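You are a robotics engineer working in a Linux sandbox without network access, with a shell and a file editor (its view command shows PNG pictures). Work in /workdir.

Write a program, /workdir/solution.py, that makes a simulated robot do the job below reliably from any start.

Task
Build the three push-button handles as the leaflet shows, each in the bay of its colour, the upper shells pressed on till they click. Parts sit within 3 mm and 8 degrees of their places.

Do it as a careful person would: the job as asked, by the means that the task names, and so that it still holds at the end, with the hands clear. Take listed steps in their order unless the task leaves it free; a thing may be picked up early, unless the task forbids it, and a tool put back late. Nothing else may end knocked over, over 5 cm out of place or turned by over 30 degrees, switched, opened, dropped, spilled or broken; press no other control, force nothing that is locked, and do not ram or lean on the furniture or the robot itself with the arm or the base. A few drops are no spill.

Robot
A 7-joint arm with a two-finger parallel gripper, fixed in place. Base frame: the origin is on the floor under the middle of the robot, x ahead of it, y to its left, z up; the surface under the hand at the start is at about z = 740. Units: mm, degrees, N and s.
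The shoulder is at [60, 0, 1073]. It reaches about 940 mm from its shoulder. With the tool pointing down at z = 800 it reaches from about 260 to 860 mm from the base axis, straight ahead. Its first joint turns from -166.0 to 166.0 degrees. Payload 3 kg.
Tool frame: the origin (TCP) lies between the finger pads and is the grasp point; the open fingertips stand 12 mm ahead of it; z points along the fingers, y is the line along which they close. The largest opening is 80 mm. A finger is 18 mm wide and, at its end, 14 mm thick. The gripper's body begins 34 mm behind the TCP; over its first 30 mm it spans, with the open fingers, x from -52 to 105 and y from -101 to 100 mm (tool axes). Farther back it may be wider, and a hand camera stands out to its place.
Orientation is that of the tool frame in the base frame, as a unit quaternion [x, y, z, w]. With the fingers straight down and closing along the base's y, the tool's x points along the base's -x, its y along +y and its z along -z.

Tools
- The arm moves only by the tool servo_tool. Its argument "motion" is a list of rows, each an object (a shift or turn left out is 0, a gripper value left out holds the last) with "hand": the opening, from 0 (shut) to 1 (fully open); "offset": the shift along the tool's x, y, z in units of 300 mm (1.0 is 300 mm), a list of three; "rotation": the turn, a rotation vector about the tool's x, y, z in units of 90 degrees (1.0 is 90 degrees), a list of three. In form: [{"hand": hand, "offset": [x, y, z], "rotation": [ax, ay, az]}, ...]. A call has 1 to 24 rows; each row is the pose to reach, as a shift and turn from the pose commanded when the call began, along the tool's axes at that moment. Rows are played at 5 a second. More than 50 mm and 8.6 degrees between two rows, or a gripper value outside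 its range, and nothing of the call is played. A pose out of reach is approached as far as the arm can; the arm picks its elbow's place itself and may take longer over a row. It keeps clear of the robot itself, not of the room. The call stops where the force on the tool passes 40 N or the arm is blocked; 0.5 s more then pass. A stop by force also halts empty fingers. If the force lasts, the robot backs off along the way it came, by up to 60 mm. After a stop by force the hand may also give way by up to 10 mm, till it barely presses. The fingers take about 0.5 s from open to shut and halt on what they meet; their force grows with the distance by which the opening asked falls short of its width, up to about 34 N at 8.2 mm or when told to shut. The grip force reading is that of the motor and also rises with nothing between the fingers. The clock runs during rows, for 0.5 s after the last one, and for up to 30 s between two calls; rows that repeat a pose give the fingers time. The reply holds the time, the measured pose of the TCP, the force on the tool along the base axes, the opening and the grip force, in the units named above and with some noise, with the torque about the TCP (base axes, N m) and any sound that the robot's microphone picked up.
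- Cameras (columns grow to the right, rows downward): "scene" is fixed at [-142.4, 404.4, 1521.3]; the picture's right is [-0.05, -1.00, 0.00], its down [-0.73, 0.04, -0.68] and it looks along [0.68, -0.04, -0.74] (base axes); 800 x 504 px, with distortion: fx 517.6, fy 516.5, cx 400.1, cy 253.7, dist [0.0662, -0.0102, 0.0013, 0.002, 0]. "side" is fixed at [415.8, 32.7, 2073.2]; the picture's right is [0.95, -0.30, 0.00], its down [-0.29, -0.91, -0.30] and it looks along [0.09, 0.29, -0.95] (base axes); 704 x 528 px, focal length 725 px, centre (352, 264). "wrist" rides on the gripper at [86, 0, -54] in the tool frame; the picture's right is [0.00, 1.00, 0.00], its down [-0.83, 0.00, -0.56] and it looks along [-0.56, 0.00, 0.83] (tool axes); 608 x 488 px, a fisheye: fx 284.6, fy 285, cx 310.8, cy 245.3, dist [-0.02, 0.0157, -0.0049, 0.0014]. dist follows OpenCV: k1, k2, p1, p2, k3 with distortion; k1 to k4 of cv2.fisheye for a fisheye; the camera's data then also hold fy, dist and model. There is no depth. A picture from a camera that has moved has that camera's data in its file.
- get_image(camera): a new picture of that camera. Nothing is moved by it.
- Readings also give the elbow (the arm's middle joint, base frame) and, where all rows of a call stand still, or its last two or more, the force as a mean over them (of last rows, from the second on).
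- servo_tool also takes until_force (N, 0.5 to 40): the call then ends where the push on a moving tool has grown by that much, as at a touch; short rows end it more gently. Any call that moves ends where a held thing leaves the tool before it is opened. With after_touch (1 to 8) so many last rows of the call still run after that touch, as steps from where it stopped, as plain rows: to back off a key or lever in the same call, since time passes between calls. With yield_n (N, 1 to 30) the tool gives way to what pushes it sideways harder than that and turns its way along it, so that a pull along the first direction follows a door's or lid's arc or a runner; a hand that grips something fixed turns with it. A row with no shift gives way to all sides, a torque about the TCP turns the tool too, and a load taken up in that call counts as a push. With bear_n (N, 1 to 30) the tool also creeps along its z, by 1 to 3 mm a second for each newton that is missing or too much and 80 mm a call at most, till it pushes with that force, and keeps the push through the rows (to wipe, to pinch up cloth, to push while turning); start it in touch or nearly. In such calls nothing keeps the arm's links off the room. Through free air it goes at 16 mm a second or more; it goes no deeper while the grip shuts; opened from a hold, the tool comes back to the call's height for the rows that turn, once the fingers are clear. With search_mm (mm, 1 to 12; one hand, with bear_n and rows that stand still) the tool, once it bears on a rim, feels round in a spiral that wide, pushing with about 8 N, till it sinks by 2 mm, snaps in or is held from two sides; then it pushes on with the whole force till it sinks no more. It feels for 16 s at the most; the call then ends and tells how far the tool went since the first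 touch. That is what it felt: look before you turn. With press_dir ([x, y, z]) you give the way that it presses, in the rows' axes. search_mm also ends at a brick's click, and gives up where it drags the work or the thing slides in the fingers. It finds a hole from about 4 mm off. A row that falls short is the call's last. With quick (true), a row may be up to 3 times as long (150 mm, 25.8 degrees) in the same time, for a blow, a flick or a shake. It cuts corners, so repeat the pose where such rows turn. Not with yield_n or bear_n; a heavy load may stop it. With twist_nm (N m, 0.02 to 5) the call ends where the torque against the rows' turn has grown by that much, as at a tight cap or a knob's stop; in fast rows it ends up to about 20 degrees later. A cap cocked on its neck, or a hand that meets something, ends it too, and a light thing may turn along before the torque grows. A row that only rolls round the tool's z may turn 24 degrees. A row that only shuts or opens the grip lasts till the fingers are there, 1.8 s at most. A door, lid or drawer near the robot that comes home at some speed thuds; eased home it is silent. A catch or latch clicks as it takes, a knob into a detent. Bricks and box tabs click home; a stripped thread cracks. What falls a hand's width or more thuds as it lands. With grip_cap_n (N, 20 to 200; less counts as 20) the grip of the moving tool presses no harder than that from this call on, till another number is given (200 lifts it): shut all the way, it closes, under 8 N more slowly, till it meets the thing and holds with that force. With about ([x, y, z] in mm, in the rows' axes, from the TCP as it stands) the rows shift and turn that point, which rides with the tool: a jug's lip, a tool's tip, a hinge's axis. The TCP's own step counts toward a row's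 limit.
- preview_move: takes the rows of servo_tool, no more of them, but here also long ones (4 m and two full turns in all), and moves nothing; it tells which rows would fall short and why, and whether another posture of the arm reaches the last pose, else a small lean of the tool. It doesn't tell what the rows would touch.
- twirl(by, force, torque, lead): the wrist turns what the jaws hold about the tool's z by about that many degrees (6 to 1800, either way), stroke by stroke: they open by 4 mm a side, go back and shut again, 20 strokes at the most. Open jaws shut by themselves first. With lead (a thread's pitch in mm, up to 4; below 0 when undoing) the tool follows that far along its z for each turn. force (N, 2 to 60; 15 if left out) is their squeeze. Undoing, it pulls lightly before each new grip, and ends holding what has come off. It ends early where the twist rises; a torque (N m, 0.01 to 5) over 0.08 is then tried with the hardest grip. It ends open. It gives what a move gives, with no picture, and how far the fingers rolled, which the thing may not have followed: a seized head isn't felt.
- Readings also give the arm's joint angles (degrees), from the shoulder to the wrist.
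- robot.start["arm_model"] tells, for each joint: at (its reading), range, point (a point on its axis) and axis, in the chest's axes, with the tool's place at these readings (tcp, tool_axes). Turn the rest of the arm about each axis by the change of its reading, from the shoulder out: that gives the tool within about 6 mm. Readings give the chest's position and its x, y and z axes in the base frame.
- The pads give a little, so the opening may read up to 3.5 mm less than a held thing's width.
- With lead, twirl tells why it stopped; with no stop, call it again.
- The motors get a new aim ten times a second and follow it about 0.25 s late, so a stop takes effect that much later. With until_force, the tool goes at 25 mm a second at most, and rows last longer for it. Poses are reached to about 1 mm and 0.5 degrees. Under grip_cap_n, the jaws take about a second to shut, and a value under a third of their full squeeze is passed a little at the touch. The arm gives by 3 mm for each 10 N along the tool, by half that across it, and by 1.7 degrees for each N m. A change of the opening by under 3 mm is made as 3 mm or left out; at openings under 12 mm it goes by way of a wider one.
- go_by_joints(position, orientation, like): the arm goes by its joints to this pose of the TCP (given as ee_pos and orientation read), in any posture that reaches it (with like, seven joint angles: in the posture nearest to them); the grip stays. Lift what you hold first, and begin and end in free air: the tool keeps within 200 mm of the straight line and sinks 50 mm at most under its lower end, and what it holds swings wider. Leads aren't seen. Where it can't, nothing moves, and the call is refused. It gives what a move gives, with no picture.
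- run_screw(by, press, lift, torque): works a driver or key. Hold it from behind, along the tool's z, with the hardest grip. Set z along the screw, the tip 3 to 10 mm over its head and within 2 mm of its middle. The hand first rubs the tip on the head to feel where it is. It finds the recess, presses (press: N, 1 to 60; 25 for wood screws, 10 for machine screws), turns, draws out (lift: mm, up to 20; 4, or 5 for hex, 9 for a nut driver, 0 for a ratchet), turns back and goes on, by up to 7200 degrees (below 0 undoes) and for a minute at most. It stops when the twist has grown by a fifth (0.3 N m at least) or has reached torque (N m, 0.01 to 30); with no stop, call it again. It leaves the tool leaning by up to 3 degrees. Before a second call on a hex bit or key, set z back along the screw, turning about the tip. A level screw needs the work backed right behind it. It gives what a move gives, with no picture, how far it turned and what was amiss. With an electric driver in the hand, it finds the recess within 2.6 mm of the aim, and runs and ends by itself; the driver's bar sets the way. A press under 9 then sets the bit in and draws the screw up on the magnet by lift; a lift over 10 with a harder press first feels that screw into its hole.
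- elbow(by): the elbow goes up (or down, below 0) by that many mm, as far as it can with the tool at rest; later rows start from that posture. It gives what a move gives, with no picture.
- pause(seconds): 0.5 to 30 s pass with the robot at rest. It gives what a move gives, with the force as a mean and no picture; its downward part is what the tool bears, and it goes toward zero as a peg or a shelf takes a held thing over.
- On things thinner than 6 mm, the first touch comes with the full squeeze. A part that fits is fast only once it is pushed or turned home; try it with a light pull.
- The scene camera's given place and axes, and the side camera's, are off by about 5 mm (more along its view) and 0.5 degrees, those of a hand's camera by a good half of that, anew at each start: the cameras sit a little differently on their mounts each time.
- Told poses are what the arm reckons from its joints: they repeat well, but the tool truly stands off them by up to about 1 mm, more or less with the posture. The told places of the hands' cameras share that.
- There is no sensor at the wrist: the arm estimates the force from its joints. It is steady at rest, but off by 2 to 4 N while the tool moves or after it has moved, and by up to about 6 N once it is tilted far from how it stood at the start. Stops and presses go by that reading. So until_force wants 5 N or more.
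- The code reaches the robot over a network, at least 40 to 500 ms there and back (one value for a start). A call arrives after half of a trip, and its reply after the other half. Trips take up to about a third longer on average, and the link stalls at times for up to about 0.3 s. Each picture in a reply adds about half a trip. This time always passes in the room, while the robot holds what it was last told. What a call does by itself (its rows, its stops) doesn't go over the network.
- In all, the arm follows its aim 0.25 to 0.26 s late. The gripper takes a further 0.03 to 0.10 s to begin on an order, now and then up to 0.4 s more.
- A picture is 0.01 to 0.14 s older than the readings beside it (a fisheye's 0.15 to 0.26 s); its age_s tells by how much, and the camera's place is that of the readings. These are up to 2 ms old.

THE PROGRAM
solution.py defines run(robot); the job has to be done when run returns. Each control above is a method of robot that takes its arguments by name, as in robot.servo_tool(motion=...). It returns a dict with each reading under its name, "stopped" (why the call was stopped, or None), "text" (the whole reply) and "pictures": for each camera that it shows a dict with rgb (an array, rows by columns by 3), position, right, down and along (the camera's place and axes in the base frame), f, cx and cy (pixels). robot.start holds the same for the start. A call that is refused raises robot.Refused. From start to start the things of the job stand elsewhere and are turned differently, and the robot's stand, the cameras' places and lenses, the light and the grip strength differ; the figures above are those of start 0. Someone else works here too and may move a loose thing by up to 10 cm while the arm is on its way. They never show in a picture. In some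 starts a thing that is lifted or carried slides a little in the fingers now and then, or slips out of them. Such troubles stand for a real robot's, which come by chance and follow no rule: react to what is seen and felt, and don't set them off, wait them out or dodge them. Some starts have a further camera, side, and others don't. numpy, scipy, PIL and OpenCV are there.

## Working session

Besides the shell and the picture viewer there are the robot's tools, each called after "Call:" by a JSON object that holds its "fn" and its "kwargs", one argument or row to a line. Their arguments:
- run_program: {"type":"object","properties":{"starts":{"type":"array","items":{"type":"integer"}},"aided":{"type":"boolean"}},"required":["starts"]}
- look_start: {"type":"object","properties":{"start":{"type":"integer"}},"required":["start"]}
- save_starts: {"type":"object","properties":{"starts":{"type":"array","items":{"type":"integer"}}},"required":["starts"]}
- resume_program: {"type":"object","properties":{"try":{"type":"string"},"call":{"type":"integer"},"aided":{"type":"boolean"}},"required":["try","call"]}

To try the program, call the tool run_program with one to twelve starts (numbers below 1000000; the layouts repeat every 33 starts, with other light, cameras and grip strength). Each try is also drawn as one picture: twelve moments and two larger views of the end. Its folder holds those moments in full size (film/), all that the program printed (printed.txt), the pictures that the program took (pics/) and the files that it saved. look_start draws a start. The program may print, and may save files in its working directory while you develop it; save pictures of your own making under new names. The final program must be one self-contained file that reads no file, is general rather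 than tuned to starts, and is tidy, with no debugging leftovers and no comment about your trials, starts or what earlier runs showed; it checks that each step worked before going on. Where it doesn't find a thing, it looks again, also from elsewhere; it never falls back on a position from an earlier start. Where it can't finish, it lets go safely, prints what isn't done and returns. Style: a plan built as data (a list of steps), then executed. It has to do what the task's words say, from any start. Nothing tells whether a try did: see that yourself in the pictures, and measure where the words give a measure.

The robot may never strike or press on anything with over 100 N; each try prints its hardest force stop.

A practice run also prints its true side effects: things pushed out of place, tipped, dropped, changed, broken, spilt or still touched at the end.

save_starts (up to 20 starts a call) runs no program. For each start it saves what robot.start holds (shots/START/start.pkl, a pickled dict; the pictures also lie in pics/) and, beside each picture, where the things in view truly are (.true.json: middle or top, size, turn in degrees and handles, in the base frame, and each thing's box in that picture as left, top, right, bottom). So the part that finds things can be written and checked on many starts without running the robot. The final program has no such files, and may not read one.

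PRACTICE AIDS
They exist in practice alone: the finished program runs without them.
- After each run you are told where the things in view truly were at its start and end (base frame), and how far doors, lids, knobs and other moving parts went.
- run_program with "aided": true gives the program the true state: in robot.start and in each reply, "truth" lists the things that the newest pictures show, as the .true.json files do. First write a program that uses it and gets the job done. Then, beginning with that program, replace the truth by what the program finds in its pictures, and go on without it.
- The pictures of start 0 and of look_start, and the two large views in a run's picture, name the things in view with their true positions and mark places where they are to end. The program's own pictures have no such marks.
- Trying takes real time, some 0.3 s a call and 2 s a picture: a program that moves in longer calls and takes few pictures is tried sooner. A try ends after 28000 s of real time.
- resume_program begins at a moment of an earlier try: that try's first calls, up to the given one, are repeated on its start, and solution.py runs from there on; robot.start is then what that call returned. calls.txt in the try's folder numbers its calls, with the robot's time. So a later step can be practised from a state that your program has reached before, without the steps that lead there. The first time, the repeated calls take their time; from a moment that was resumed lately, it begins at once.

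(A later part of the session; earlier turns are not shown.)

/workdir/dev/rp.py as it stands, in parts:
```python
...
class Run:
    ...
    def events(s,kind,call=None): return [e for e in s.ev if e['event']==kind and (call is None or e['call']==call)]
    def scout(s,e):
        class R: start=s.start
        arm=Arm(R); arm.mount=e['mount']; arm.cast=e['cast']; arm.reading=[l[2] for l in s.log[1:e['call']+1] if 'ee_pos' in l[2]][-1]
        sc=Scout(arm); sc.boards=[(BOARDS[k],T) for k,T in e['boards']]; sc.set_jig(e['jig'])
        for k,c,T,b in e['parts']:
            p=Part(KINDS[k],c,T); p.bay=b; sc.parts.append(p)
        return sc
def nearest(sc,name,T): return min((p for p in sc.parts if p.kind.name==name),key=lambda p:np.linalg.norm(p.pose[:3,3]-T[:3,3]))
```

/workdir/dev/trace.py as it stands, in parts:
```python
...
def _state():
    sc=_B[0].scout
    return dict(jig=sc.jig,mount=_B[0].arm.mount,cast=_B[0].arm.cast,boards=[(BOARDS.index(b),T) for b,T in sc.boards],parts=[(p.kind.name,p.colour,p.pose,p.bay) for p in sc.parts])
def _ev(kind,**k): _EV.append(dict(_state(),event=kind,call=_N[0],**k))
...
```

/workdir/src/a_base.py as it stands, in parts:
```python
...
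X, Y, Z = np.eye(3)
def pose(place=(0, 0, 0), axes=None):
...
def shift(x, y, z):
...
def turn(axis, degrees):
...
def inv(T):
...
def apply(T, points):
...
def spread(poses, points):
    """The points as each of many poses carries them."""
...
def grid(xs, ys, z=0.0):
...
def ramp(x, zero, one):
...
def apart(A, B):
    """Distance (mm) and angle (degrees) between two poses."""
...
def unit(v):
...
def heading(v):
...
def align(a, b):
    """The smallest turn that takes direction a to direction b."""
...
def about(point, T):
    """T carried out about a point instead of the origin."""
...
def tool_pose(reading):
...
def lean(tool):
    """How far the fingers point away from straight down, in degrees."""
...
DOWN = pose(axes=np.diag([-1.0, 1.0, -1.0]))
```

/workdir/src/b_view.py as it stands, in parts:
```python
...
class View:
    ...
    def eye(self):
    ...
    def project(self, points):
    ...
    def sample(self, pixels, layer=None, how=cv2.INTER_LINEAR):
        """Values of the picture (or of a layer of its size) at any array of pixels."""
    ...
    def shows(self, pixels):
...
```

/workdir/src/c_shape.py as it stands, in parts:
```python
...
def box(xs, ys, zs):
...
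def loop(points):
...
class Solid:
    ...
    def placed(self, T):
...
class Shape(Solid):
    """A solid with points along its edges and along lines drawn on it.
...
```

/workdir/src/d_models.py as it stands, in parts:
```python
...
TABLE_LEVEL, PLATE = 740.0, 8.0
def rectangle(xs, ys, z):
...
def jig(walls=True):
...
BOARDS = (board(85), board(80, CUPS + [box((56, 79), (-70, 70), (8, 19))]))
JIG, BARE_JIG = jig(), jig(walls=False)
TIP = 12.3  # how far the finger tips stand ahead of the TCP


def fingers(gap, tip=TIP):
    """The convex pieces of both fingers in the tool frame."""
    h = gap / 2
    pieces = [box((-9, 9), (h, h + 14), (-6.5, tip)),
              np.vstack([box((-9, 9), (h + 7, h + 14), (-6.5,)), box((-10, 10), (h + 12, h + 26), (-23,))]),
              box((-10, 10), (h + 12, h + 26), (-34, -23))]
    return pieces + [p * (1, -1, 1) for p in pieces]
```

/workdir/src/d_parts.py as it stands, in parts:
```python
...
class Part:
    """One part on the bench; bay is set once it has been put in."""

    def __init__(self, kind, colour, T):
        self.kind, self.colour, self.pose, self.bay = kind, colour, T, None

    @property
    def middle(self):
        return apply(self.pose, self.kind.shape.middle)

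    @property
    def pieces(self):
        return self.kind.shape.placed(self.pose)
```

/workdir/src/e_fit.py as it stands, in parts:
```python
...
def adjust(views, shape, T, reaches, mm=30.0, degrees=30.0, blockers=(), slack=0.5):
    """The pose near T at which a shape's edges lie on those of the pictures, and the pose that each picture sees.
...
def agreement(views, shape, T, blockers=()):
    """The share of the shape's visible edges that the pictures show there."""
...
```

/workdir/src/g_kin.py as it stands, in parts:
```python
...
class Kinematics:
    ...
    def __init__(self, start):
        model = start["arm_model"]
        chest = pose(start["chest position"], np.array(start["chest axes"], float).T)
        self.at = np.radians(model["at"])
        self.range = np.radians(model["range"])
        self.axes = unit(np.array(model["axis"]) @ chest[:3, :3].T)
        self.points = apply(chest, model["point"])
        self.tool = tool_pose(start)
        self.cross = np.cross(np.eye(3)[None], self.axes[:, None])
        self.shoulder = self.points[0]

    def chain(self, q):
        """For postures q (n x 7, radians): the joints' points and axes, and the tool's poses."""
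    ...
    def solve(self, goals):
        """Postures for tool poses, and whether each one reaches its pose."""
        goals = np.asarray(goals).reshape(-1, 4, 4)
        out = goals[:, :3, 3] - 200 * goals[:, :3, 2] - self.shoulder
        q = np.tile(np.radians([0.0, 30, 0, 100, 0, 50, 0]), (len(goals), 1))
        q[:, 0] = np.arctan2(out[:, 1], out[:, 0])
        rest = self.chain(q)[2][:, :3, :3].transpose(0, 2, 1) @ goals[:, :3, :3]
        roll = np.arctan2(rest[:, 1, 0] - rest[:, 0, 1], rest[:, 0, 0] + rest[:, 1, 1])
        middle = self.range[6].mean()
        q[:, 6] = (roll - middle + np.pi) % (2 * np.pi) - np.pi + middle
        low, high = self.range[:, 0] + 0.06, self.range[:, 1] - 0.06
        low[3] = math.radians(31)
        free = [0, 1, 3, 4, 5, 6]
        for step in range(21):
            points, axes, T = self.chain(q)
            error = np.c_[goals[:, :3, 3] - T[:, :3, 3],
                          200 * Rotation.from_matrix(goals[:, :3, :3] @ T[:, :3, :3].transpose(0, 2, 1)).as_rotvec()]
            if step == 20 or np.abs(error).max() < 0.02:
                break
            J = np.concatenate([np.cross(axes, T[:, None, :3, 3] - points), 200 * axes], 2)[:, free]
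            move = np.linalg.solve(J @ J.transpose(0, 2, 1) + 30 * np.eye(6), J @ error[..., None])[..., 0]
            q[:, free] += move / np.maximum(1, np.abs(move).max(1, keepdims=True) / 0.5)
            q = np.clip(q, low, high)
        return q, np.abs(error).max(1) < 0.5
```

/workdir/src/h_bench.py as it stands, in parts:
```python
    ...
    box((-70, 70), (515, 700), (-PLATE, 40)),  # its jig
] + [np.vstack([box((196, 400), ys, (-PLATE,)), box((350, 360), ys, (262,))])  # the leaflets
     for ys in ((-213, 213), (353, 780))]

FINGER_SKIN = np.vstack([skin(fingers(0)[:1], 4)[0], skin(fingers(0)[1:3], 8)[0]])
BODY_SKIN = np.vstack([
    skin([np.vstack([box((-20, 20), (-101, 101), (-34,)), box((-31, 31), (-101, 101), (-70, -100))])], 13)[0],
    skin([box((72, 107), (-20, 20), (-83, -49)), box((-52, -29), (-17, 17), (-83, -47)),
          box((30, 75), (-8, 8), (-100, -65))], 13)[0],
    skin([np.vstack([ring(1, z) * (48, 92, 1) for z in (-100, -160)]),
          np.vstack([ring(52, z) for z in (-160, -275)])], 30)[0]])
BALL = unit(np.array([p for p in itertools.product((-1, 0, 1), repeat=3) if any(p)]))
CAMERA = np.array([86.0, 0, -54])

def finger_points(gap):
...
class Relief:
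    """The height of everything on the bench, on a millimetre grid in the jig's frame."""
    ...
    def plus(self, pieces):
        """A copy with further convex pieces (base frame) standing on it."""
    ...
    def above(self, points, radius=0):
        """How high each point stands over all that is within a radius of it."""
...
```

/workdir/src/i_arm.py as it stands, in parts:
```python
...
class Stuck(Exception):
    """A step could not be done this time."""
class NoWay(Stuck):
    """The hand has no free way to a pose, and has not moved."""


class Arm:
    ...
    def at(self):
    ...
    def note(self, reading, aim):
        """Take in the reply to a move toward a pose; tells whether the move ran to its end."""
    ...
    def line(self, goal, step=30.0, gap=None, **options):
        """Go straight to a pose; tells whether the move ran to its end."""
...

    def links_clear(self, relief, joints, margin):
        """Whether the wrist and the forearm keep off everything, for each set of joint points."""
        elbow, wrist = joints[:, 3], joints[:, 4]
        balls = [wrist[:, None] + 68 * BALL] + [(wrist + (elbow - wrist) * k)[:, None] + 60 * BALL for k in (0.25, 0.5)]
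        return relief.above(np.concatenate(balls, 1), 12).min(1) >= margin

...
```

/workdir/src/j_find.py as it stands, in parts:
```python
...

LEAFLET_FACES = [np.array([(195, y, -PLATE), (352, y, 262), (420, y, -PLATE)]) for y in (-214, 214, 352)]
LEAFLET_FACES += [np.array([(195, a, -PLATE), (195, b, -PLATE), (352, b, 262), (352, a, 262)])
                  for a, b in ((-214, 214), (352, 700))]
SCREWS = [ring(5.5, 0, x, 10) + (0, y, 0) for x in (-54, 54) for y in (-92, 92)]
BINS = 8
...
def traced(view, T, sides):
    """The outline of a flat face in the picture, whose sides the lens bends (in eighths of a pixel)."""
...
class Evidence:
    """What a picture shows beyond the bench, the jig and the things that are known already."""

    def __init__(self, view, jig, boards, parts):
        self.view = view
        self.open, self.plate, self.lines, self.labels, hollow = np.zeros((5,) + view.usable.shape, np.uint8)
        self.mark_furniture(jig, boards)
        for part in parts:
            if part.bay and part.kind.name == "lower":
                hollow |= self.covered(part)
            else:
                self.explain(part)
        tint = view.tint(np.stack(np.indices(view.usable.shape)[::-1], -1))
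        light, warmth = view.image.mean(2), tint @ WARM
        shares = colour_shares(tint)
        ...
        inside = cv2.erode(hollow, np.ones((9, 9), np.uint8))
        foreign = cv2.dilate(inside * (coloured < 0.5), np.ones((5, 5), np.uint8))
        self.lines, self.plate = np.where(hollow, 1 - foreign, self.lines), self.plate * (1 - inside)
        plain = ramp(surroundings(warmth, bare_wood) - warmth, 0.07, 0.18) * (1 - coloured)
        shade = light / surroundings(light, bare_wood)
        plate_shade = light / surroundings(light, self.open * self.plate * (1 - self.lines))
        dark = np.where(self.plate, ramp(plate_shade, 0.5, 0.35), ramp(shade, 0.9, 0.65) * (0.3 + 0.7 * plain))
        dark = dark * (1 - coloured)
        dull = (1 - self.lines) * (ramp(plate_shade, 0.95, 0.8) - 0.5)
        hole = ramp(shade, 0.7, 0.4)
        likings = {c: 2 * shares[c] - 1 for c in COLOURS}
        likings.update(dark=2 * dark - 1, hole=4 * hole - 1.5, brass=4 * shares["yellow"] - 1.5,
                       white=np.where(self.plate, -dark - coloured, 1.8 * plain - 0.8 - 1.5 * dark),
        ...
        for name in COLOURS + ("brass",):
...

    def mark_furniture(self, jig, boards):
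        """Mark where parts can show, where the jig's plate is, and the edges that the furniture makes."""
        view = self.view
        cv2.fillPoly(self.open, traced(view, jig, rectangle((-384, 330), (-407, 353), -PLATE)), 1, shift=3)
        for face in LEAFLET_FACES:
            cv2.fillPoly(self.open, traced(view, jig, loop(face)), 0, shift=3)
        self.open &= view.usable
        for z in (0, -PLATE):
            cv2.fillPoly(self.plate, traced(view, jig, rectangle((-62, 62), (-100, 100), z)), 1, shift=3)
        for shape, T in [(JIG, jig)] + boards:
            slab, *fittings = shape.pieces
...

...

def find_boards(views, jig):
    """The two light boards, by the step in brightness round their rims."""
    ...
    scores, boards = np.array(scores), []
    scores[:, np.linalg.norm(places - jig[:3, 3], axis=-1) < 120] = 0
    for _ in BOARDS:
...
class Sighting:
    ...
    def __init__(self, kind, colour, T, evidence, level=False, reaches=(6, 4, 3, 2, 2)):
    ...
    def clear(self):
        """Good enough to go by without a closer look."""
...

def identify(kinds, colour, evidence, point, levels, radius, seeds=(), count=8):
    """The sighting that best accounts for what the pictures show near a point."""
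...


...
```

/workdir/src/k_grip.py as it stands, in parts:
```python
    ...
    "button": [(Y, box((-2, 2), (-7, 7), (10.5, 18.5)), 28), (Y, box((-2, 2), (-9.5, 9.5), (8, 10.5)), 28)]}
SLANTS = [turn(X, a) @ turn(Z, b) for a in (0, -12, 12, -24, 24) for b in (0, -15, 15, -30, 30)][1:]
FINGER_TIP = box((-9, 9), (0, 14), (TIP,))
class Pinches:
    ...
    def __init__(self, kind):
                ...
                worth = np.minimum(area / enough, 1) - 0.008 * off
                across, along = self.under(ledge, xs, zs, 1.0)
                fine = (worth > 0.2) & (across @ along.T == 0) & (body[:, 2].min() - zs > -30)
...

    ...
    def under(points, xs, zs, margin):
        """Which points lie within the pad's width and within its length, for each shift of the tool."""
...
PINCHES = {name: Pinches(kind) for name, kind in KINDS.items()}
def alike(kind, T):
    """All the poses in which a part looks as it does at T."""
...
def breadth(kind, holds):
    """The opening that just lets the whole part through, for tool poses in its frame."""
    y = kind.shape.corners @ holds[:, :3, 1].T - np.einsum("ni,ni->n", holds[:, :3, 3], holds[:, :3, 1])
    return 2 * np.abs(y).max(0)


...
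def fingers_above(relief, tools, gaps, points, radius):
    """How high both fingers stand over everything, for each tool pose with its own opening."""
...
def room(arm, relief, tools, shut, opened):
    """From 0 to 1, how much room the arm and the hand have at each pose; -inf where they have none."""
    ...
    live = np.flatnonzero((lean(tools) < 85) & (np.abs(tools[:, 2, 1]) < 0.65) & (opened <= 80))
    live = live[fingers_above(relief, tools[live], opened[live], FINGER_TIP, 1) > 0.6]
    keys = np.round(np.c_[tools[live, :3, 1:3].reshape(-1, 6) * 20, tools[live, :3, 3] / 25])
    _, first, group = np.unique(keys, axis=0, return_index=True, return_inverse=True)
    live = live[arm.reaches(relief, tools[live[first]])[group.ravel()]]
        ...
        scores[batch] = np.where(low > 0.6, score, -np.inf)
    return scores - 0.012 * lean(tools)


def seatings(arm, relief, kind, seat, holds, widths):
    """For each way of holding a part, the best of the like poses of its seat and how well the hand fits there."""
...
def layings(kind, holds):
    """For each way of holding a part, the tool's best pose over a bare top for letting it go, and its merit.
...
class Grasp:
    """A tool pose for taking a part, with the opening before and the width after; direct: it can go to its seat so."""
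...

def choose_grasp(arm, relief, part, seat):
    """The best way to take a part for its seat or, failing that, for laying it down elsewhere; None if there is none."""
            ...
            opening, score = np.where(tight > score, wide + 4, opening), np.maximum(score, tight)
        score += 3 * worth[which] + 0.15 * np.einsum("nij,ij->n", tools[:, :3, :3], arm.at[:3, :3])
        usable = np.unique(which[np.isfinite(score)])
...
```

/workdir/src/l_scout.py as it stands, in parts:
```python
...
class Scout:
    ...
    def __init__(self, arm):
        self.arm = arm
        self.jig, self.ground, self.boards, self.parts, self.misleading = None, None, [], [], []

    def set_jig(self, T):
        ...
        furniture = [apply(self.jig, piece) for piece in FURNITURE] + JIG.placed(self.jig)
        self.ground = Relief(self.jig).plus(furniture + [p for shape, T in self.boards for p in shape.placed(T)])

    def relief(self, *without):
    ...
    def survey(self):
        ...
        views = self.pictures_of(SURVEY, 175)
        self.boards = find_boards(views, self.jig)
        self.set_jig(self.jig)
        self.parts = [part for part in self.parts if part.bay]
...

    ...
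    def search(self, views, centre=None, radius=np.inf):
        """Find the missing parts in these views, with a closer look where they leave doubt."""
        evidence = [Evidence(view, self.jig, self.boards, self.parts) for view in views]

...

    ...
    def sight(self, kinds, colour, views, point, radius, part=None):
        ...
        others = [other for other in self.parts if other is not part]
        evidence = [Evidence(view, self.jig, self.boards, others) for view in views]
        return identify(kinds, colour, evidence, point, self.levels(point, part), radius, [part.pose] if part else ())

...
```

View /workdir/v/a.png

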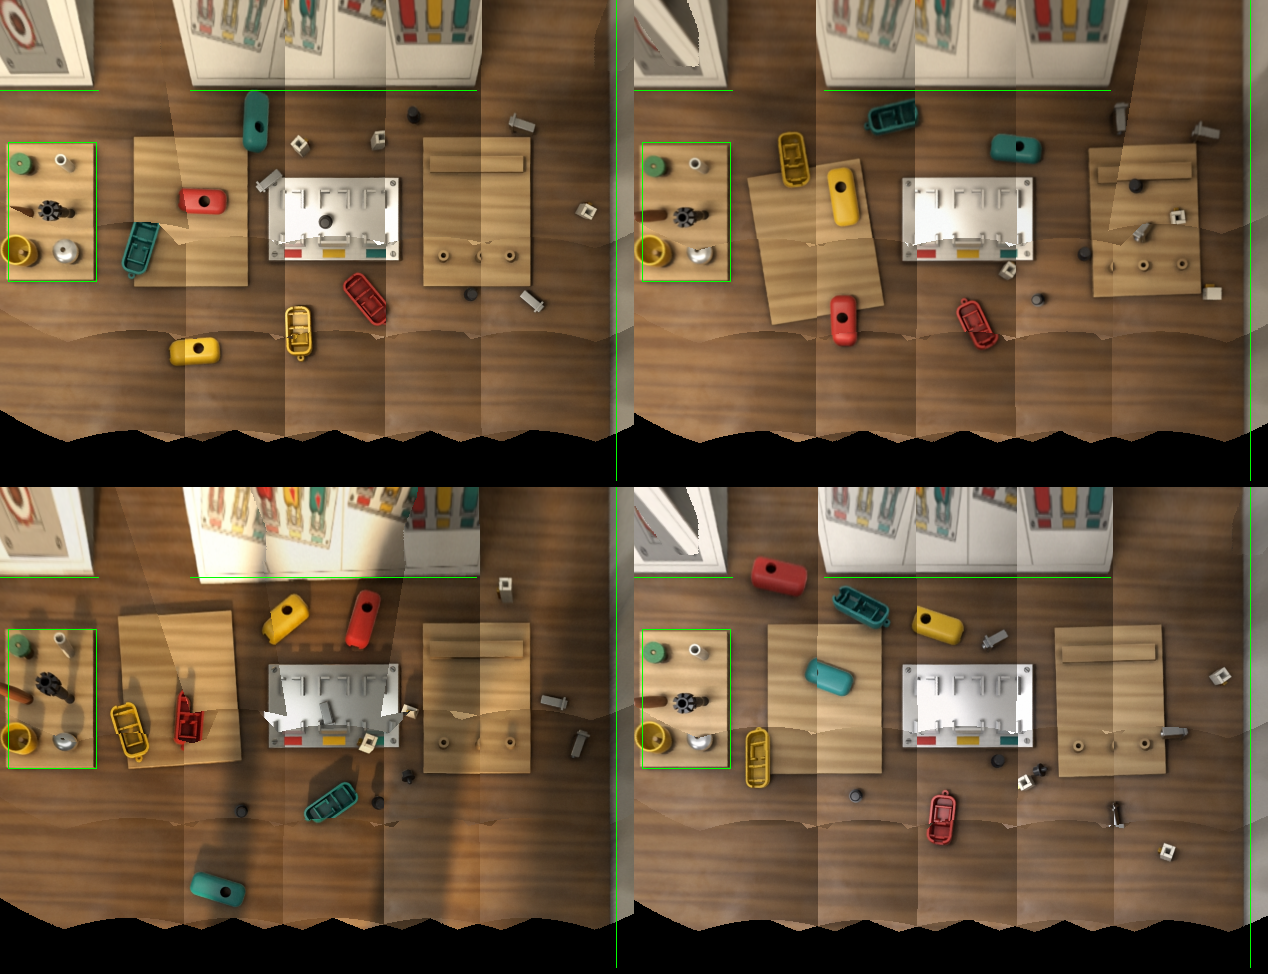

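```bash
cd /workdir; cp -r src src_013; cat > /tmp/ed1.py <<'E'
import re
def sub(f,a,b,n=1):
    s=open('src/'+f).read(); assert s.count(a)>=1,(f,a); assert n!=1 or s.count(a)==1,(f,a,s.count(a)); open('src/'+f,'w').write(s.replace(a,b))
def between(f,a,b,new):
    s=open('src/'+f).read(); i=s.index(a); j=s.index(b,i) if b else len(s); open('src/'+f,'w').write(s[:i]+new+s[j:])
E
cat > /tmp/e.py <<'E'
exec(open('/tmp/ed1.py').read())
# ---- leaflet
sub('d_models.py','JIG, BARE_JIG = jig(), jig(walls=False)\n','''JIG, BARE_JIG = jig(), jig(walls=False)
LEAFLET = Shape([apply(shift(0, 0, 5) @ turn(Y, 30), box((0, 1), (-210, 210), (0, 297)))], step=6)
''')
sub('d_models.py','''def fingers(gap''','''def tent(half_width):
    """The room that a leaflet takes with its stand: the corners of its two ends, seen from the middle of its foot."""
    return np.array([[(-5, y, 0), (152, y, 272), (215, y, 0)] for y in (-half_width, half_width)], float)


def fingers(gap''')
between('h_bench.py','] + [np.vstack([box((196','\nFINGER_SKIN',''']
OTHER_LEAFLET = shift(197, 566, -PLATE)
''')
between('j_find.py','LEAFLET_FACES = [','SCREWS =','')
sub('j_find.py','''    def __init__(self, view, jig, boards, parts):''','''    def __init__(self, view, bench, parts):''')
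sub('j_find.py','self.mark_furniture(jig, boards)','self.mark_furniture(bench)')
sub('j_find.py','''    def mark_furniture(self, jig, boards):''','''    def mark_furniture(self, bench):''')
sub('j_find.py','''        view = self.view
        cv2.fillPoly(self.open, traced(view, jig, rectangle((-384, 330), (-407, 353), -PLATE)), 1, shift=3)
        for face in LEAFLET_FACES:
            cv2.fillPoly(self.open, traced(view, jig, loop(face)), 0, shift=3)
''','''        view, jig, ends = self.view, bench.jig, tent(215)
        cv2.fillPoly(self.open, traced(view, jig, rectangle((-384, 330), (-407, 353), -PLATE)), 1, shift=3)
        for T in (bench.leaflet, jig @ OTHER_LEAFLET):
            for face in (*ends, np.vstack([ends[0, :2], ends[1, 1::-1]])):
                cv2.fillPoly(self.open, traced(view, T, loop(face)), 0, shift=3)
''')
sub('j_find.py','for shape, T in [(JIG, jig)] + boards:','for shape, T in [(JIG, jig)] + bench.boards:')
sub('j_find.py','(ramp(plate_shade, 0.95, 0.8) - 0.5)','(0.6 * ramp(plate_shade, 0.95, 0.8) - 0.1)')
between('j_find.py','def find_boards','    scores[:, np.linalg.norm(places - jig','''def step_scores(views, places, sides, yaws):
    """How well the pictures show a light thing at each of a grid of places, for each turn of it.

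    sides: its outline as (from, to, weight), with the light on the left.
    """
    cell = np.linalg.norm(places[0, 1] - places[0, 0])
    slopes = weights = 0
    for view in views:
        pixels = view.project(places)
        light = cv2.GaussianBlur(np.log(view.sample(pixels).mean(-1) + 20), (0, 0), 1)
        shown = cv2.erode(view.shows(pixels).astype(np.uint8), np.ones((7, 7), np.uint8))
        weight = (shown * (170 / np.linalg.norm(places - view.eye, axis=-1)) ** 4)[..., None]
        slopes, weights = slopes + weight * np.tanh(np.stack(np.gradient(light), -1) / 0.06), weights + weight
    slopes = (slopes / (weights + 0.03)).astype(np.float32)
    half = math.ceil(max(np.linalg.norm(end) for side in sides for end in side[:2]) / cell) + 1
    scores = []
    for yaw in yaws:
        rim = np.zeros((2 * half + 1, 2 * half + 1, 2), np.float32)
        for a, b, weight in sides:
            i, j, _ = np.round(apply(turn(Z, yaw), np.linspace(a, b, 40)) / cell + half).astype(int).T
            np.add.at(rim, (i, j), apply(turn(Z, yaw + 90), unit(np.subtract(b, a)))[:2] * weight / 40)
        scores.append(sum(cv2.filter2D(slopes[..., k], -1, rim[..., k], borderType=cv2.BORDER_CONSTANT) for k in (0, 1)))
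    return np.array(scores)


def find_leaflet(views, jig):
    """The pose of the leaflet behind the jig, by the step in brightness along its foot."""
    places = apply(jig, grid(np.arange(40, 340, 3.0), np.arange(-430, 350, 3.0), 5 - PLATE))
    sides = [((0, 210, 0), (0, -210, 0), 1), ((0, 250, 0), (0, 212, 0), -0.09), ((0, -212, 0), (0, -250, 0), -0.09)]
    yaws = np.arange(-20, 21)
    scores = step_scores(views, places, sides, yaws)
    k, i, j = np.unravel_index(scores.argmax(), scores.shape)
    T = pose(places[i, j] - 5 * Z, jig[:3, :3]) @ turn(Z, yaws[k])
    near = [view for view in views if apply(inv(T), view.eye)[0] > -350]
    return adjust(near, LEAFLET, T, (12, 8, 6, 4, 3, 2, 2), (15, 15, 0.5), (0.1, 0.1, 3))[0]


def find_boards(views, jig):
    """The two light boards, by the step in brightness round their rims."""
    places = apply(jig, grid(np.arange(-400, 330, 3.0), np.arange(-430, 370, 3.0), 1))
    sides = [(a, b, 1) for a, b in rectangle((-110, 110), (-82.5, 82.5), 0)]
    scores, boards = step_scores(views, places, sides, range(0, 180, 3)), []
''')
f='l_scout.py'
sub(f,'''        self.jig, self.ground, self.boards, self.parts, self.misleading = None, None, [], [], []
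''','''        self.jig = self.leaflet = self.ground = None
        self.boards, self.parts, self.misleading, self.jig_views = [], [], [], []
''')
sub(f,'''        self.ground = Relief(self.jig).plus(furniture + [p for shape, T in self.boards for p in shape.placed(T)])
''','''        furniture += [piece for shape, T in self.boards for piece in shape.placed(T)]
        leaflet = (self.jig @ shift(135, 0, -PLATE), tent(450)) if self.leaflet is None else (self.leaflet, tent(215))
        furniture += [apply(T, ends.reshape(-1, 3)) for T, ends in (leaflet, (self.jig @ OTHER_LEAFLET, tent(215)))]
        self.ground = Relief(self.jig).plus(furniture)
''')
sub(f,'Evidence(view, self.jig, self.boards, self.parts)','Evidence(view, self, self.parts)')
sub(f,'Evidence(view, self.jig, self.boards, others)','Evidence(view, self, others)')
sub(f,'''        self.boards = find_boards(views, self.jig)
''','''        self.boards, self.leaflet = find_boards(views, self.jig), find_leaflet(views, self.jig)
''')
E
python3 /tmp/e.py
sed -i "s/return dict(jig=sc.jig,/return dict(leaflet=sc.leaflet,jig=sc.jig,/" dev/trace.py
sed -i "s/sc.set_jig(e\['jig'\])/sc.leaflet=e.get('leaflet',e['jig']@shift(197,0,-8)); sc.set_jig(e['jig'])/" dev/rp.py
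cat > dev/t30.py <<'E'
from rp import *
for n in sys.argv[1:]:
    r=Run(n); e=r.events('identify')[0]; J=e['jig']; V=[r.view(c,e) for c in r.calls[7:22]]
    t=time.time(); T=find_leaflet(V,J); L=inv(J)@T; near=[v for v in V if apply(inv(T),v.eye)[0]>-350]
    print(n,L[:3,3],heading(L[:3,0]),agreement(near,LEAFLET,T),time.time()-t)
    B=find_boards(V,J); print('   ',[(BOARDS.index(b),(inv(J)@T)[:3,3].round(1).tolist()) for b,T in B],[(k,(inv(J)@T)[:3,3].round(1).tolist()) for k,T in e['boards']])
E
export OMP_NUM_THREADS=1 OPENBLAS_NUM_THREADS=1; python3 dev/t30.py 013_start0 013_start3 013_start7 013_start16
```

```text
013_start0 [196.2   -0.2   -7.67] -0.03105479710113746 0.8654660164818105 0.6657061576843262
    [(0, [9.8, 214.7, -8.0]), (1, [10.6, -214.9, -8.0])] [(0, [9.8, 214.7, -8.0]), (1, [10.6, -214.9, -8.0])]
013_start3 [195.86  -0.04  -7.89] -0.006856632139743111 0.7002656004616011 0.6880948543548584
    [(0, [-32.8, 227.7, -8.0]), (1, [-2.8, -263.3, -8.0])] [(0, [-32.8, 227.7, -8.0]), (1, [-2.8, -263.3, -8.0])]
013_start7 [187.36 -10.99  -8.91] 1.7698219686570935 0.6731278356081795 0.5256376266479492
    [(1, [10.7, -214.8, -8.0]), (0, [22.6, 230.6, -8.0])] [(0, [22.6, 230.6, -8.0]), (1, [10.7, -214.8, -8.0])]
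013_start16 [196.53   0.1   -7.68] -0.03615986217799943 0.8293379761874479 0.5399570465087891
    [(0, [9.8, 215.0, -8.0]), (1, [7.3, -214.0, -8.0])] [(0, [9.8, 215.0, -8.0]), (1, [7.3, -214.0, -8.0])]
```

```bash
cd /workdir; cat > dev/t32.py <<'E'
from rp import *
r=Run('013_start3'); K=r.arm.kinematics; print(np.degrees(K.range).round()); 
P,A,T=K.chain(K.at[None]); P,A,T=P[0],A[0],T[0]
print(P-P[0],A,apply(inv(T),P[4:]))
rng=np.random.default_rng(0); G=[]
for _ in range(4000):
    G.append(pose(K.shoulder*(1,1,0))@turn(Z,rng.uniform(-40,60))@shift(rng.uniform(760,900),0,750)@turn(Z,rng.uniform(-40,40))@turn(Y,-rng.uniform(0,55))@turn(Z,rng.uniform(0,360))@DOWN)
G=np.array(G); q,f=K.solve(G); w=apply(inv(T),P[4]); d=np.linalg.norm(spread(G,w[None])[:,0]-K.shoulder,axis=1)
print(w,d[f].max(),np.sort(d[~f])[:20],np.degrees(q[f]).min(0),np.degrees(q[f]).max(0))
for c in range(1,len(r.log)):
    pass
E
export OMP_NUM_THREADS=1 OPENBLAS_NUM_THREADS=1; python3 dev/t32.py; grep -n "STUCK\|REFUSED" runs/013_start{0,3,7,16}/trace.txt | cut -c1-200 | head -50
```

```text
[[-164.  164.]
 [ -99.   99.]
 [-164.  164.]
 [   6.  174.]
 [-164.  164.]
 [ -33.  179.]
 [-209.  119.]]
[[  0.    0.    0. ]
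 [  0.    0.    0. ]
 [-32.4 -86.6 302.2]
 [ -5.  -12.6 326.3]
 [123.9 335.7 198.5]
 [123.9 335.7 198.5]
 [154.5 418.2  91.5]] [[ 0.    0.    1.  ]
 [-0.94  0.35  0.  ]
 [-0.1  -0.27  0.96]
 [-0.94  0.35 -0.  ]
 [ 0.3   0.8  -0.52]
 [-0.94  0.35 -0.  ]
 [ 0.    0.   -1.  ]] [[  30.8  -82.5 -206.8]
 [  30.8  -82.5 -206.8]
 [   0.2   -0.   -99.8]]
[  30.8  -82.5 -206.8] 887.3846463208633 [607.03 610.3  610.7  612.55 614.73 614.76 615.99 617.73 618.58 620.36 621.53 622.75 622.78 624.17 624.3  626.09 626.26 626.95 627.09 627.89] [ -46.99   57.57    0.     31.39 -133.95  -29.35 -205.56] [ 68.77  91.81   0.    93.55 124.47  64.04 115.56]
runs/013_start0/trace.txt:40:[130] STUCK the part is not where it was expected
runs/013_start0/trace.txt:103:[292] STUCK no free way for the hand
runs/013_start0/trace.txt:126:[350] STUCK the part slipped out of the fingers
runs/013_start0/trace.txt:256:[705] STUCK the part slipped out of the fingers
runs/013_start3/trace.txt:55:[148] STUCK no free way for the hand
runs/013_start3/trace.txt:56:[151] REFUSED go_by_joints it found no way there; nothing moved
runs/013_start3/trace.txt:57:[152] REFUSED go_by_joints it found no way there; nothing moved
runs/013_start3/trace.txt:151:[239] STUCK the part is not where it was expected
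runs/013_start3/trace.txt:264:[333] STUCK there is no way to take the part
runs/013_start3/trace.txt:278:[344] STUCK there is no way to take the part
runs/013_start3/trace.txt:298:[360] STUCK there is no way to take the part
runs/013_start3/trace.txt:310:[369] STUCK there is no way to take the part
runs/013_start3/trace.txt:323:[379] STUCK there is no way to take the part
runs/013_start3/trace.txt:336:[389] STUCK there is no way to take the part
runs/013_start3/trace.txt:413:[451] STUCK there is no way to take the part
runs/013_start3/trace.txt:426:[461] STUCK there is no way to take the part
runs/013_start3/trace.txt:439:[471] STUCK there is no way to take the part
runs/013_start3/trace.txt:452:[481] STUCK there is no way to take the part
runs/013_start3/trace.txt:465:[491] STUCK there is no way to take the part
runs/013_start3/trace.txt:478:[501] STUCK there is no way to take the part
runs/013_start3/trace.txt:575:[585] STUCK there is no way to take the part
runs/013_start3/trace.txt:589:[596] STUCK there is no way to take the part
runs/013_start7/trace.txt:92:[225] STUCK the part would not go in
runs/013_start7/trace.txt:111:[266] STUCK the part would not go in
runs/013_start7/trace.txt:130:[307] STUCK the part would not go in
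runs/013_start7/trace.txt:149:[348] STUCK the part would not go in
runs/013_start7/trace.txt:168:[389] STUCK the part would not go in
runs/013_start7/trace.txt:187:[430] STUCK the part would not go in
runs/013_start7/trace.txt:197:[457] STUCK the part slipped out of the fingers
runs/013_start7/trace.txt:237:[551] STUCK the part would not go in
runs/013_start7/trace.txt:256:[592] STUCK the part would not go in
runs/013_start7/trace.txt:275:[631] STUCK the part would not go in
runs/013_start7/trace.txt:294:[670] STUCK the part would not go in
runs/013_start7/trace.txt:313:[711] STUCK the part would not go in
runs/013_start7/trace.txt:324:[739] STUCK the part slipped out of the fingers
runs/013_start7/trace.txt:378:[868] STUCK the part would not go in
runs/013_start7/trace.txt:406:[918] STUCK the part would not go in
runs/013_start7/trace.txt:433:[968] STUCK the part would not go in
runs/013_start16/trace.txt:174:[487] STUCK the fingers did not close on the part as planned
runs/013_start16/trace.txt:179:[503] STUCK the fingers did not close on the part as planned
runs/013_start16/trace.txt:184:[519] STUCK the fingers did not close on the part as planned
runs/013_start16/trace.txt:189:[535] STUCK the fingers did not close on the part as planned
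runs/013_start16/trace.txt:194:[551] STUCK the fingers did not close on the part as planned
runs/013_start16/trace.txt:199:[567] STUCK the fingers did not close on the part as planned
runs/013_start16/trace.txt:210:[593] STUCK the fingers did not close on the part as planned
runs/013_start16/trace.txt:215:[611] STUCK the fingers did not close on the part as planned
runs/013_start16/trace.txt:220:[629] STUCK the fingers did not close on the part as planned
runs/013_start16/trace.txt:225:[645] STUCK the fingers did not close on the part as planned
runs/013_start16/trace.txt:230:[661] STUCK the fingers did not close on the part as planned
runs/013_start16/trace.txt:235:[677] STUCK the fingers did not close on the part as planned
```

```bash
cd /workdir; cat > /tmp/e.py <<'E'
exec(open('/tmp/ed1.py').read())
f='g_kin.py'
sub(f,'''        self.shoulder = self.points[0]
''','''        self.shoulder, elbow, wrist = self.points[[0, 3, 5]]
        self.stretched = np.linalg.norm(elbow - self.shoulder) + np.linalg.norm(wrist - elbow)
        self.wrist = apply(inv(self.tool), wrist)

    def spare_reach(self, tools):
        """By how much the arm could stretch farther than it has to for each tool pose."""
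        x, y, z = np.einsum("nij,ni->jn", tools[:, :3, :3], self.shoulder - tools[:, :3, 3])
        return self.stretched - np.hypot(np.hypot(x, y) - np.hypot(*self.wrist[:2]), z - self.wrist[2])
''')
sub(f,'''        low[3] = math.radians(31)
''','''        low[3], low[5] = math.radians(31), low[5] + 0.1
''')
f='h_bench.py'
sub(f,'''CAMERA =''','''FOREARM = np.array([(0, 0, 56), (0, 78, 55), (70, 85, 42), (140, 55, 50), (220, 0, 60)])  # balls: back, aside, radius
CAMERA =''')
f='i_arm.py'
between(f,'    def links_clear',None,'''    def links_clear(self, relief, postures, margin):
        """Whether the wrist and the forearm keep off everything in each posture."""
        points, axes, _ = self.kinematics.chain(postures)
        balls = [(points[:, 4] - back * axes[:, 4] + aside * axes[:, 5])[:, None] + radius * BALL
                 for back, aside, radius in FOREARM]
        return relief.above(np.concatenate(balls, 1), 12).min(1) >= margin

    def reaches(self, relief, tools):
        """Which tool poses the arm can take with its links clear."""
        if not len(tools):
            return np.zeros(0, bool)
        postures, fine = self.kinematics.solve(tools)
        return fine & self.links_clear(relief, postures, 14)

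    def way_is_free(self, relief, postures, points):
        """Whether a move by the joints through these postures keeps clear, or no less so than its ends are."""
        legs = [np.linspace(a, b, 8 + int(np.abs(b - a).max() * 25)) for a, b in zip(postures, postures[1:])]
        tools = [self.kinematics.chain(leg)[2] for leg in legs]
        for way in (T[:, :3, 3] for T in tools):
            strays = np.linalg.norm(way - np.linspace(way[0], way[-1], len(way)), axis=1).max()
            if strays > 185 or way[:, 2].min() < way[[0, -1], 2].min() - 42:
                return False
        moved = spread(np.concatenate(tools), points)
        for radius, height in ((4, 4), (12, 12)):
            slack = relief.above(moved, radius).min(1)
            if slack.min() < height <= slack[[0, -1]].min():
                return False
        return relief.above(moved, 1).min() > 1 and self.links_clear(relief, np.vstack(legs), 4).all()

    def route(self, relief, goal, rise, detour):
        """The stops on a way to a pose, with their postures; None if one is out of reach.

        rise: how far the hand goes straight up first and straight down last, where it can;
        detour: go by way of the room over the middle of the bench, with the hand upright.
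        """
        ends = np.array([self.at, goal])
        raised = shift(0, 0, rise) @ ends
        stops = list(np.where(self.kinematics.solve(raised)[1][:, None, None], raised, ends))
        if detour:
            middle = apply(relief.frame, (-130, 0, 130 + rise))
            stops[1:1] = [pose(np.r_[0.35 * T[:2, 3] + 0.65 * middle[:2], middle[2]], align(T[:3, 2], -Z)[:3, :3] @ T[:3, :3])
                          for T in ends]
        postures, fine = self.kinematics.solve(stops)
        if apart(stops[0], self.at)[0] < 1:
            postures[0] = np.radians(self.reading["joint angles"])
        return (stops, postures) if fine[1:].all() else None

    def travel(self, relief, goal, load=None):
        """Go to a pose through free air, over everything between; load: points of what the fingers hold."""
        points = np.vstack([finger_points(self.gap)[::3], BODY_SKIN] + ([] if load is None else [load]))
        for detour, rise in ((False, 0), (False, 25), (False, 60), (True, 0), (False, 120), (True, 25), (True, 70)):
            route = self.route(relief, goal, rise, detour)
            if route and self.way_is_free(relief, route[1], points):
                try:
                    return self.follow(*route, goal)
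                except self.robot.Refused:
                    pass
        raise NoWay("no free way for the hand")

    def follow(self, stops, postures, goal):
        if apart(stops[0], self.at)[0] > 1 and not self.line(stops[0]):
            raise Stuck("the hand met something on its way up")
        for stop, posture in zip(stops[1:], postures[1:]):
            reading = self.robot.go_by_joints(position=stop[:3, 3].tolist(), like=np.degrees(posture).tolist(),
                                              orientation=Rotation.from_matrix(stop[:3, :3]).as_quat().tolist())
            if not self.note(reading, stop):
                raise Stuck("the hand met something on its way")
        if apart(stops[-1], goal)[0] > 1 and not self.line(goal):
            raise Stuck("the hand met something on its way down")
''')
sub(f,'"""The hand has no free way to a pose, and has not moved."""','"""The hand has no free way to a pose."""')

f='k_grip.py'
sub(f,'''    live = live[fingers_above(relief, tools[live], opened[live], FINGER_TIP, 1) > 0.6]
    keys = np.round(np.c_[tools[live, :3, 1:3].reshape(-1, 6) * 20, tools[live, :3, 3] / 25])
''','''    spare = arm.kinematics.spare_reach(tools)
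    live = live[spare[live] > 0]
    live = live[fingers_above(relief, tools[live], opened[live], FINGER_TIP, 1) > 0.6]
    fine = np.where(spare[live, None] < 30, 8, 1)
    keys = np.round(fine * np.c_[tools[live, :3, 1:3].reshape(-1, 6) * 20, tools[live, :3, 3] / 20])
''')
sub(f,'''    return scores - 0.012 * lean(tools)
''','''    return scores - 0.012 * lean(tools) - 0.03 * np.maximum(lean(tools) - 35, 0) - 0.5 * ramp(spare, 10, 0)
''')
sub(f,'across, along = self.under(ledge, xs, zs, 1.0)','across, along = self.under(ledge, xs, zs, 1.8 if kind.is_round else 1.0)')
between(f,'def choose_grasp',None,'''def candidates(arm, relief, part, slants, least, stride):
    """Grasps of a part, as arrays: tool poses, holds, openings, widths, the holds' worth and the grasps' scores.

    slants: turns of the hand away from its square hold, which the part follows as the fingers close;
    least, stride: take only each so-manieth of the holds that are worth this much.
    """
    kind, pinches = part.kind, PINCHES[part.kind.name]
    some = np.flatnonzero(pinches.worth > least)[::stride]
    slanted = np.concatenate([pinches.poses[some] @ about((0, 0, 7), slant) for slant in slants])
    worth = np.concatenate([pinches.worth[some] - apart(slant, np.eye(4))[1] / 40 for slant in slants])
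    poses = alike(kind, part.pose)
    tools, holds = (poses[:, None] @ slanted).reshape(-1, 4, 4), np.tile(some, len(slants) * len(poses))
    wide, widths = np.tile(breadth(kind, slanted) + 4, len(poses)), pinches.widths[holds]
    opening = np.maximum(wide, widths + 10)
    score = room(arm, relief, tools, widths, opening)
    if score.max() < 0.5:
        tight = room(arm, relief, tools, widths, wide) - 0.3
        opening, score = np.where(tight > score, wide, opening), np.maximum(score, tight)
    score += 3 * np.tile(worth, len(poses)) + 0.15 * np.einsum("nij,ij->n", tools[:, :3, :3], arm.at[:3, :3])
    for failed in part.failed:
        turned = 3 - np.einsum("nij,ij->n", np.abs(tools[:, :3, :3].transpose(0, 2, 1) @ failed[:3, :3]), np.eye(3))
        score -= np.exp(-turned / 0.15 - np.sum((tools[:, :3, 3] - failed[:3, 3]) ** 2, 1) / 6 ** 2)
    usable = np.isfinite(score)
    return tools[usable], holds[usable], opening[usable], score[usable]


def choose_grasp(arm, relief, part, seat):
    """The best way to take a part for its seat or, failing that, for laying it down elsewhere; None if there is none."""
    kind, pinches, found = part.kind, PINCHES[part.kind.name], []
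    for slants, least, stride in (([np.eye(4)], 0.2, 1), (SLANTS, 0.45, 5), (SLANTS, 0.2, 1)):
        firm = len(slants) == 1
        if found and stride == 1:
            break
        tools, holds, opening, score = candidates(arm, relief, part, slants, least, stride)
        some, which = np.unique(holds, return_inverse=True)
        for direct in (True, False)[0 if firm and seat is not None else 1:] if len(some) else ():
            if direct:
                after = seatings(arm, relief, kind, seat, pinches.poses[some], pinches.widths[some])[1]
                after[pinches.worth[some] < 0.42] = -np.inf
            else:
                after = layings(kind, pinches.poses[some])[1]
            total = score + after[which]
            k = total.argmax()
            grasp = Grasp(tools[k], pinches.poses[holds[k]], opening[k], pinches.widths[holds[k]], direct, firm)
            if direct and np.isfinite(total[k]):
                return grasp
            found += [] if direct else [(total[k], grasp)]
    return max(found, key=lambda option: option[0])[1] if found else None
''')
sub(f,'''    """Grasps of a part, as arrays: tool poses, holds, openings, widths, the holds' worth and the grasps' scores.''','''    """The grasps of a part that there is room for, as arrays: tool poses, numbers of the pinches, openings, scores.''')
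f='d_parts.py'
sub(f,'''    """One part on the bench; bay is set once it has been put in."""''','''    """One part on the bench; bay is set once it has been put in; failed: tool poses at which taking it went wrong."""''')
sub(f,'self.kind, self.colour, self.pose, self.bay = kind, colour, T, None','self.kind, self.colour, self.pose, self.bay, self.failed = kind, colour, T, None, []')
E
python3 /tmp/e.py
cat > dev/t33.py <<'E'
from rp import *
r=Run('013_start3'); K=r.arm.kinematics
rng=np.random.default_rng(0); G=[]
for _ in range(4000):
    G.append(pose(K.shoulder*(1,1,0))@turn(Z,rng.uniform(-40,60))@shift(rng.uniform(760,900),0,750)@turn(Z,rng.uniform(-40,40))@turn(Y,-rng.uniform(0,55))@turn(Z,rng.uniform(-100,100))@DOWN)
G=np.array(G); t=time.time(); q,f=K.solve(G); print(time.time()-t); d=K.spare_reach(G); print(K.stretched,d[f].min(),[(lo,f[(d>lo)&(d<lo+3)].mean().round(2)) for lo in range(-3,30,3)])
last=None
for e in r.events('grasp'):
    sc=r.scout(e); part=nearest(sc,e['part'][0],e['part'][2])
    if last is not None and np.linalg.norm(last-part.middle)<5: continue
    last=part.middle; t=time.time(); g=choose_grasp(sc.arm,sc.relief(part),part,e['seat'])
    print(e['call'],part.kind.name,'r %.0f'%np.linalg.norm((part.middle-K.shoulder)[:2]),'%.1fs'%(time.time()-t),g and 'direct %s firm %s w %.0f open %.0f lean %.0f spare %.0f tip %s'%(g.direct,g.firm,g.width,g.opening,lean(g.tool),K.spare_reach(g.tool[None])[0],apply(g.hold,(0,0,TIP))))
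E
export OMP_NUM_THREADS=1 OPENBLAS_NUM_THREADS=1; python3 dev/t33.py
```

```text
0.8875727653503418
719.3421250125244 0.5718125644773409 [(-3, np.float64(0.0)), (0, np.float64(0.66)), (3, np.float64(0.96)), (6, np.float64(0.9)), (9, np.float64(0.89)), (12, np.float64(0.91)), (15, np.float64(0.9)), (18, np.float64(0.95)), (21, np.float64(0.88)), (24, np.float64(0.86)), (27, np.float64(0.89))]
95 lower r 501 0.5s direct True firm True w 34 open 44 lean 0 spare 295 tip [0.   0.   5.25]
122 lower r 759 0.7s direct False firm False w 34 open 44 lean 12 spare 37 tip [6.78 0.   7.37]
158 lower r 481 0.6s direct True firm True w 34 open 44 lean 10 spare 331 tip [ 1.22 -0.    4.36]
187 lower r 796 0.5s direct False firm False w 34 open 74 lean 23 spare 49 tip [ 5.98  0.   10.14]
210 lower r 480 0.7s direct True firm True w 34 open 44 lean 0 spare 310 tip [0.   0.   4.25]
240 lower r 491 0.7s direct True firm True w 34 open 44 lean 0 spare 299 tip [-0.    0.    4.25]
267 socket r 715 1.0s direct True firm True w 12 open 22 lean 6 spare 62 tip [1. 0. 1.]
292 socket r 850 0.3s direct True firm True w 12 open 22 lean 16 spare 2 tip [ 7.48 -0.    2.43]
319 socket r 885 3.0s None
389 catch r 762 0.5s direct True firm True w 16 open 26 lean 0 spare 41 tip [ 0.  -0.  13.5]
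416 catch r 588 0.6s direct True firm True w 16 open 26 lean 0 spare 211 tip [-0.   0.  13.5]
443 socket r 884 3.5s direct False firm False w 12 open 35 lean 41 spare 4 tip [ 6.67 -0.    6.15]
501 button r 770 0.3s direct False firm True w 19 open 29 lean 19 spare 20 tip [5.24 0.   6.16]
532 button r 561 3.1s direct True firm True w 14 open 24 lean 0 spare 235 tip [ 0.   0.  12.5]
571 socket r 884 3.2s direct False firm False w 36 open 52 lean 34 spare 7 tip [ 0.   -1.27  6.2 ]
```

```bash
cd /workdir; cat > /tmp/e.py <<'E'
exec(open('/tmp/ed1.py').read())
f='k_grip.py'
between(f,'SLANTS = ','FINGER_TIP','''SLANTS = list(itertools.product((0, -12, 12, -24, 24), (0, -15, 15, -30, 30, -42, 42)))
''')
between(f,'def candidates','    opening = np.maximum(wide, widths + 10)','''def candidates(arm, relief, part, slants, least, stride):
    """The grasps of a part that there is room for, as arrays: tool poses, numbers of the pinches, openings, scores.

    slants: turns of the hand away from a square hold, sideways and about the vertical, which the part follows as the
    fingers close; least, stride: try only each so-manieth of the pinches that are worth this much.
    """
    kind, pinches, found = part.kind, PINCHES[part.kind.name], []
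    some, poses = np.flatnonzero(pinches.worth > least)[::stride], alike(kind, part.pose)
    square, some = (poses[:, None] @ pinches.poses[some]).reshape(-1, 4, 4), np.tile(some, len(poses))
    pivots = spread(square, 7 * Z[None])[:, 0]
    for roll, yaw in slants:
        tools = turn(Z, yaw) @ square @ turn(X, roll)
        tools[:, :3, 3] = pivots - 7 * tools[:, :3, 2]
        keep = (lean(tools) < 85) & (arm.kinematics.spare_reach(tools) > 0)
        found.append((tools[keep], some[keep], pinches.worth[some[keep]] - math.hypot(roll, yaw) / 40,
                      breadth(kind, inv(part.pose) @ tools[keep]) + 4))
    tools, holds, worth, wide = map(np.concatenate, zip(*found))
    widths = pinches.widths[holds]
''')
sub(f,'if score.max() < 0.5:','if score.max(initial=0) < 0.5:')
sub(f,'3 * np.tile(worth, len(poses))','3 * worth')
sub(f,'(([np.eye(4)], 0.2, 1), (SLANTS, 0.45, 5), (SLANTS, 0.2, 1))','((SLANTS[:1], 0.2, 1), (SLANTS[1:], 0.45, 5), (SLANTS[1:], 0.2, 1))')
sub(f,'return 2 * np.abs(y).max(0)','return 2 * np.abs(y).max(0, initial=0)')
E
python3 /tmp/e.py
cat >> dev/t33.py <<'E'
E=[np.r_[K.spare_reach(tool_pose(l[2])[None]),K.chain(np.radians([l[2]['joint angles']]))[2][0,:3,3]-l[2]['ee_pos'],l[2]['joint angles'][3]] for l in r.log[1:] if 'joint angles' in l[2]]
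E=np.array(E); print(np.abs(E[:,1:4]).max(0)); print(E[np.argsort(E[:,0])][:40:4])
E
export OMP_NUM_THREADS=1 OPENBLAS_NUM_THREADS=1; python3 dev/t33.py | tail -28
```

```text
0.5611453056335449
719.3421250125244 0.5718125644773409 [(-3, np.float64(0.0)), (0, np.float64(0.66)), (3, np.float64(0.96)), (6, np.float64(0.9)), (9, np.float64(0.89)), (12, np.float64(0.91)), (15, np.float64(0.9)), (18, np.float64(0.95)), (21, np.float64(0.88)), (24, np.float64(0.86)), (27, np.float64(0.89))]
95 lower r 501 0.4s direct True firm True w 34 open 44 lean 0 spare 295 tip [0.   0.   5.25]
122 lower r 759 0.5s direct False firm False w 34 open 44 lean 12 spare 37 tip [6.78 0.   7.37]
158 lower r 481 0.5s direct True firm True w 34 open 44 lean 10 spare 331 tip [ 1.22 -0.    4.36]
187 lower r 796 0.4s direct False firm False w 34 open 66 lean 40 spare 64 tip [-1.93  0.    8.95]
210 lower r 480 0.5s direct True firm True w 34 open 44 lean 0 spare 310 tip [0.   0.   4.25]
240 lower r 491 0.5s direct True firm True w 34 open 44 lean 0 spare 299 tip [-0.    0.    4.25]
267 socket r 715 0.8s direct True firm True w 12 open 22 lean 6 spare 62 tip [1. 0. 1.]
292 socket r 850 0.2s direct True firm True w 12 open 22 lean 16 spare 2 tip [ 7.48 -0.    2.43]
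319 socket r 885 0.5s direct False firm False w 36 open 46 lean 40 spare 2 tip [-0.    3.09 -5.24]
389 catch r 762 0.4s direct True firm True w 16 open 26 lean 0 spare 41 tip [ 0.  -0.  13.5]
416 catch r 588 0.5s direct True firm True w 16 open 26 lean 0 spare 211 tip [-0.   0.  13.5]
443 socket r 884 0.6s direct False firm False w 36 open 49 lean 33 spare 2 tip [ 0.  -2.6 -1.5]
501 button r 770 0.2s direct False firm True w 19 open 29 lean 19 spare 20 tip [5.24 0.   6.16]
532 button r 561 2.1s direct True firm True w 14 open 24 lean 0 spare 235 tip [ 0.   0.  12.5]
571 socket r 884 0.5s direct False firm False w 36 open 46 lean 40 spare 3 tip [-0.    3.09 -5.24]
[1.27 1.19 1.39]
[[ 0.66  0.28 -0.85 -0.23 31.6 ]
 [ 2.09 -0.01 -0.35  0.12 35.2 ]
 [ 2.3   0.71 -0.41  0.58 35.6 ]
 [ 2.48 -0.04  0.39  0.91 35.9 ]
 [ 2.88 -0.35  0.15 -0.34 37.  ]
 [ 3.05 -0.1  -0.29  0.28 37.6 ]
 [ 3.2   0.36 -0.07  1.   37.5 ]
 [ 3.49 -0.39  0.66 -0.44 37.8 ]
 [ 3.58 -0.2  -0.18  0.63 38.5 ]
 [ 3.87 -0.19 -0.15  0.14 38.3 ]]
```

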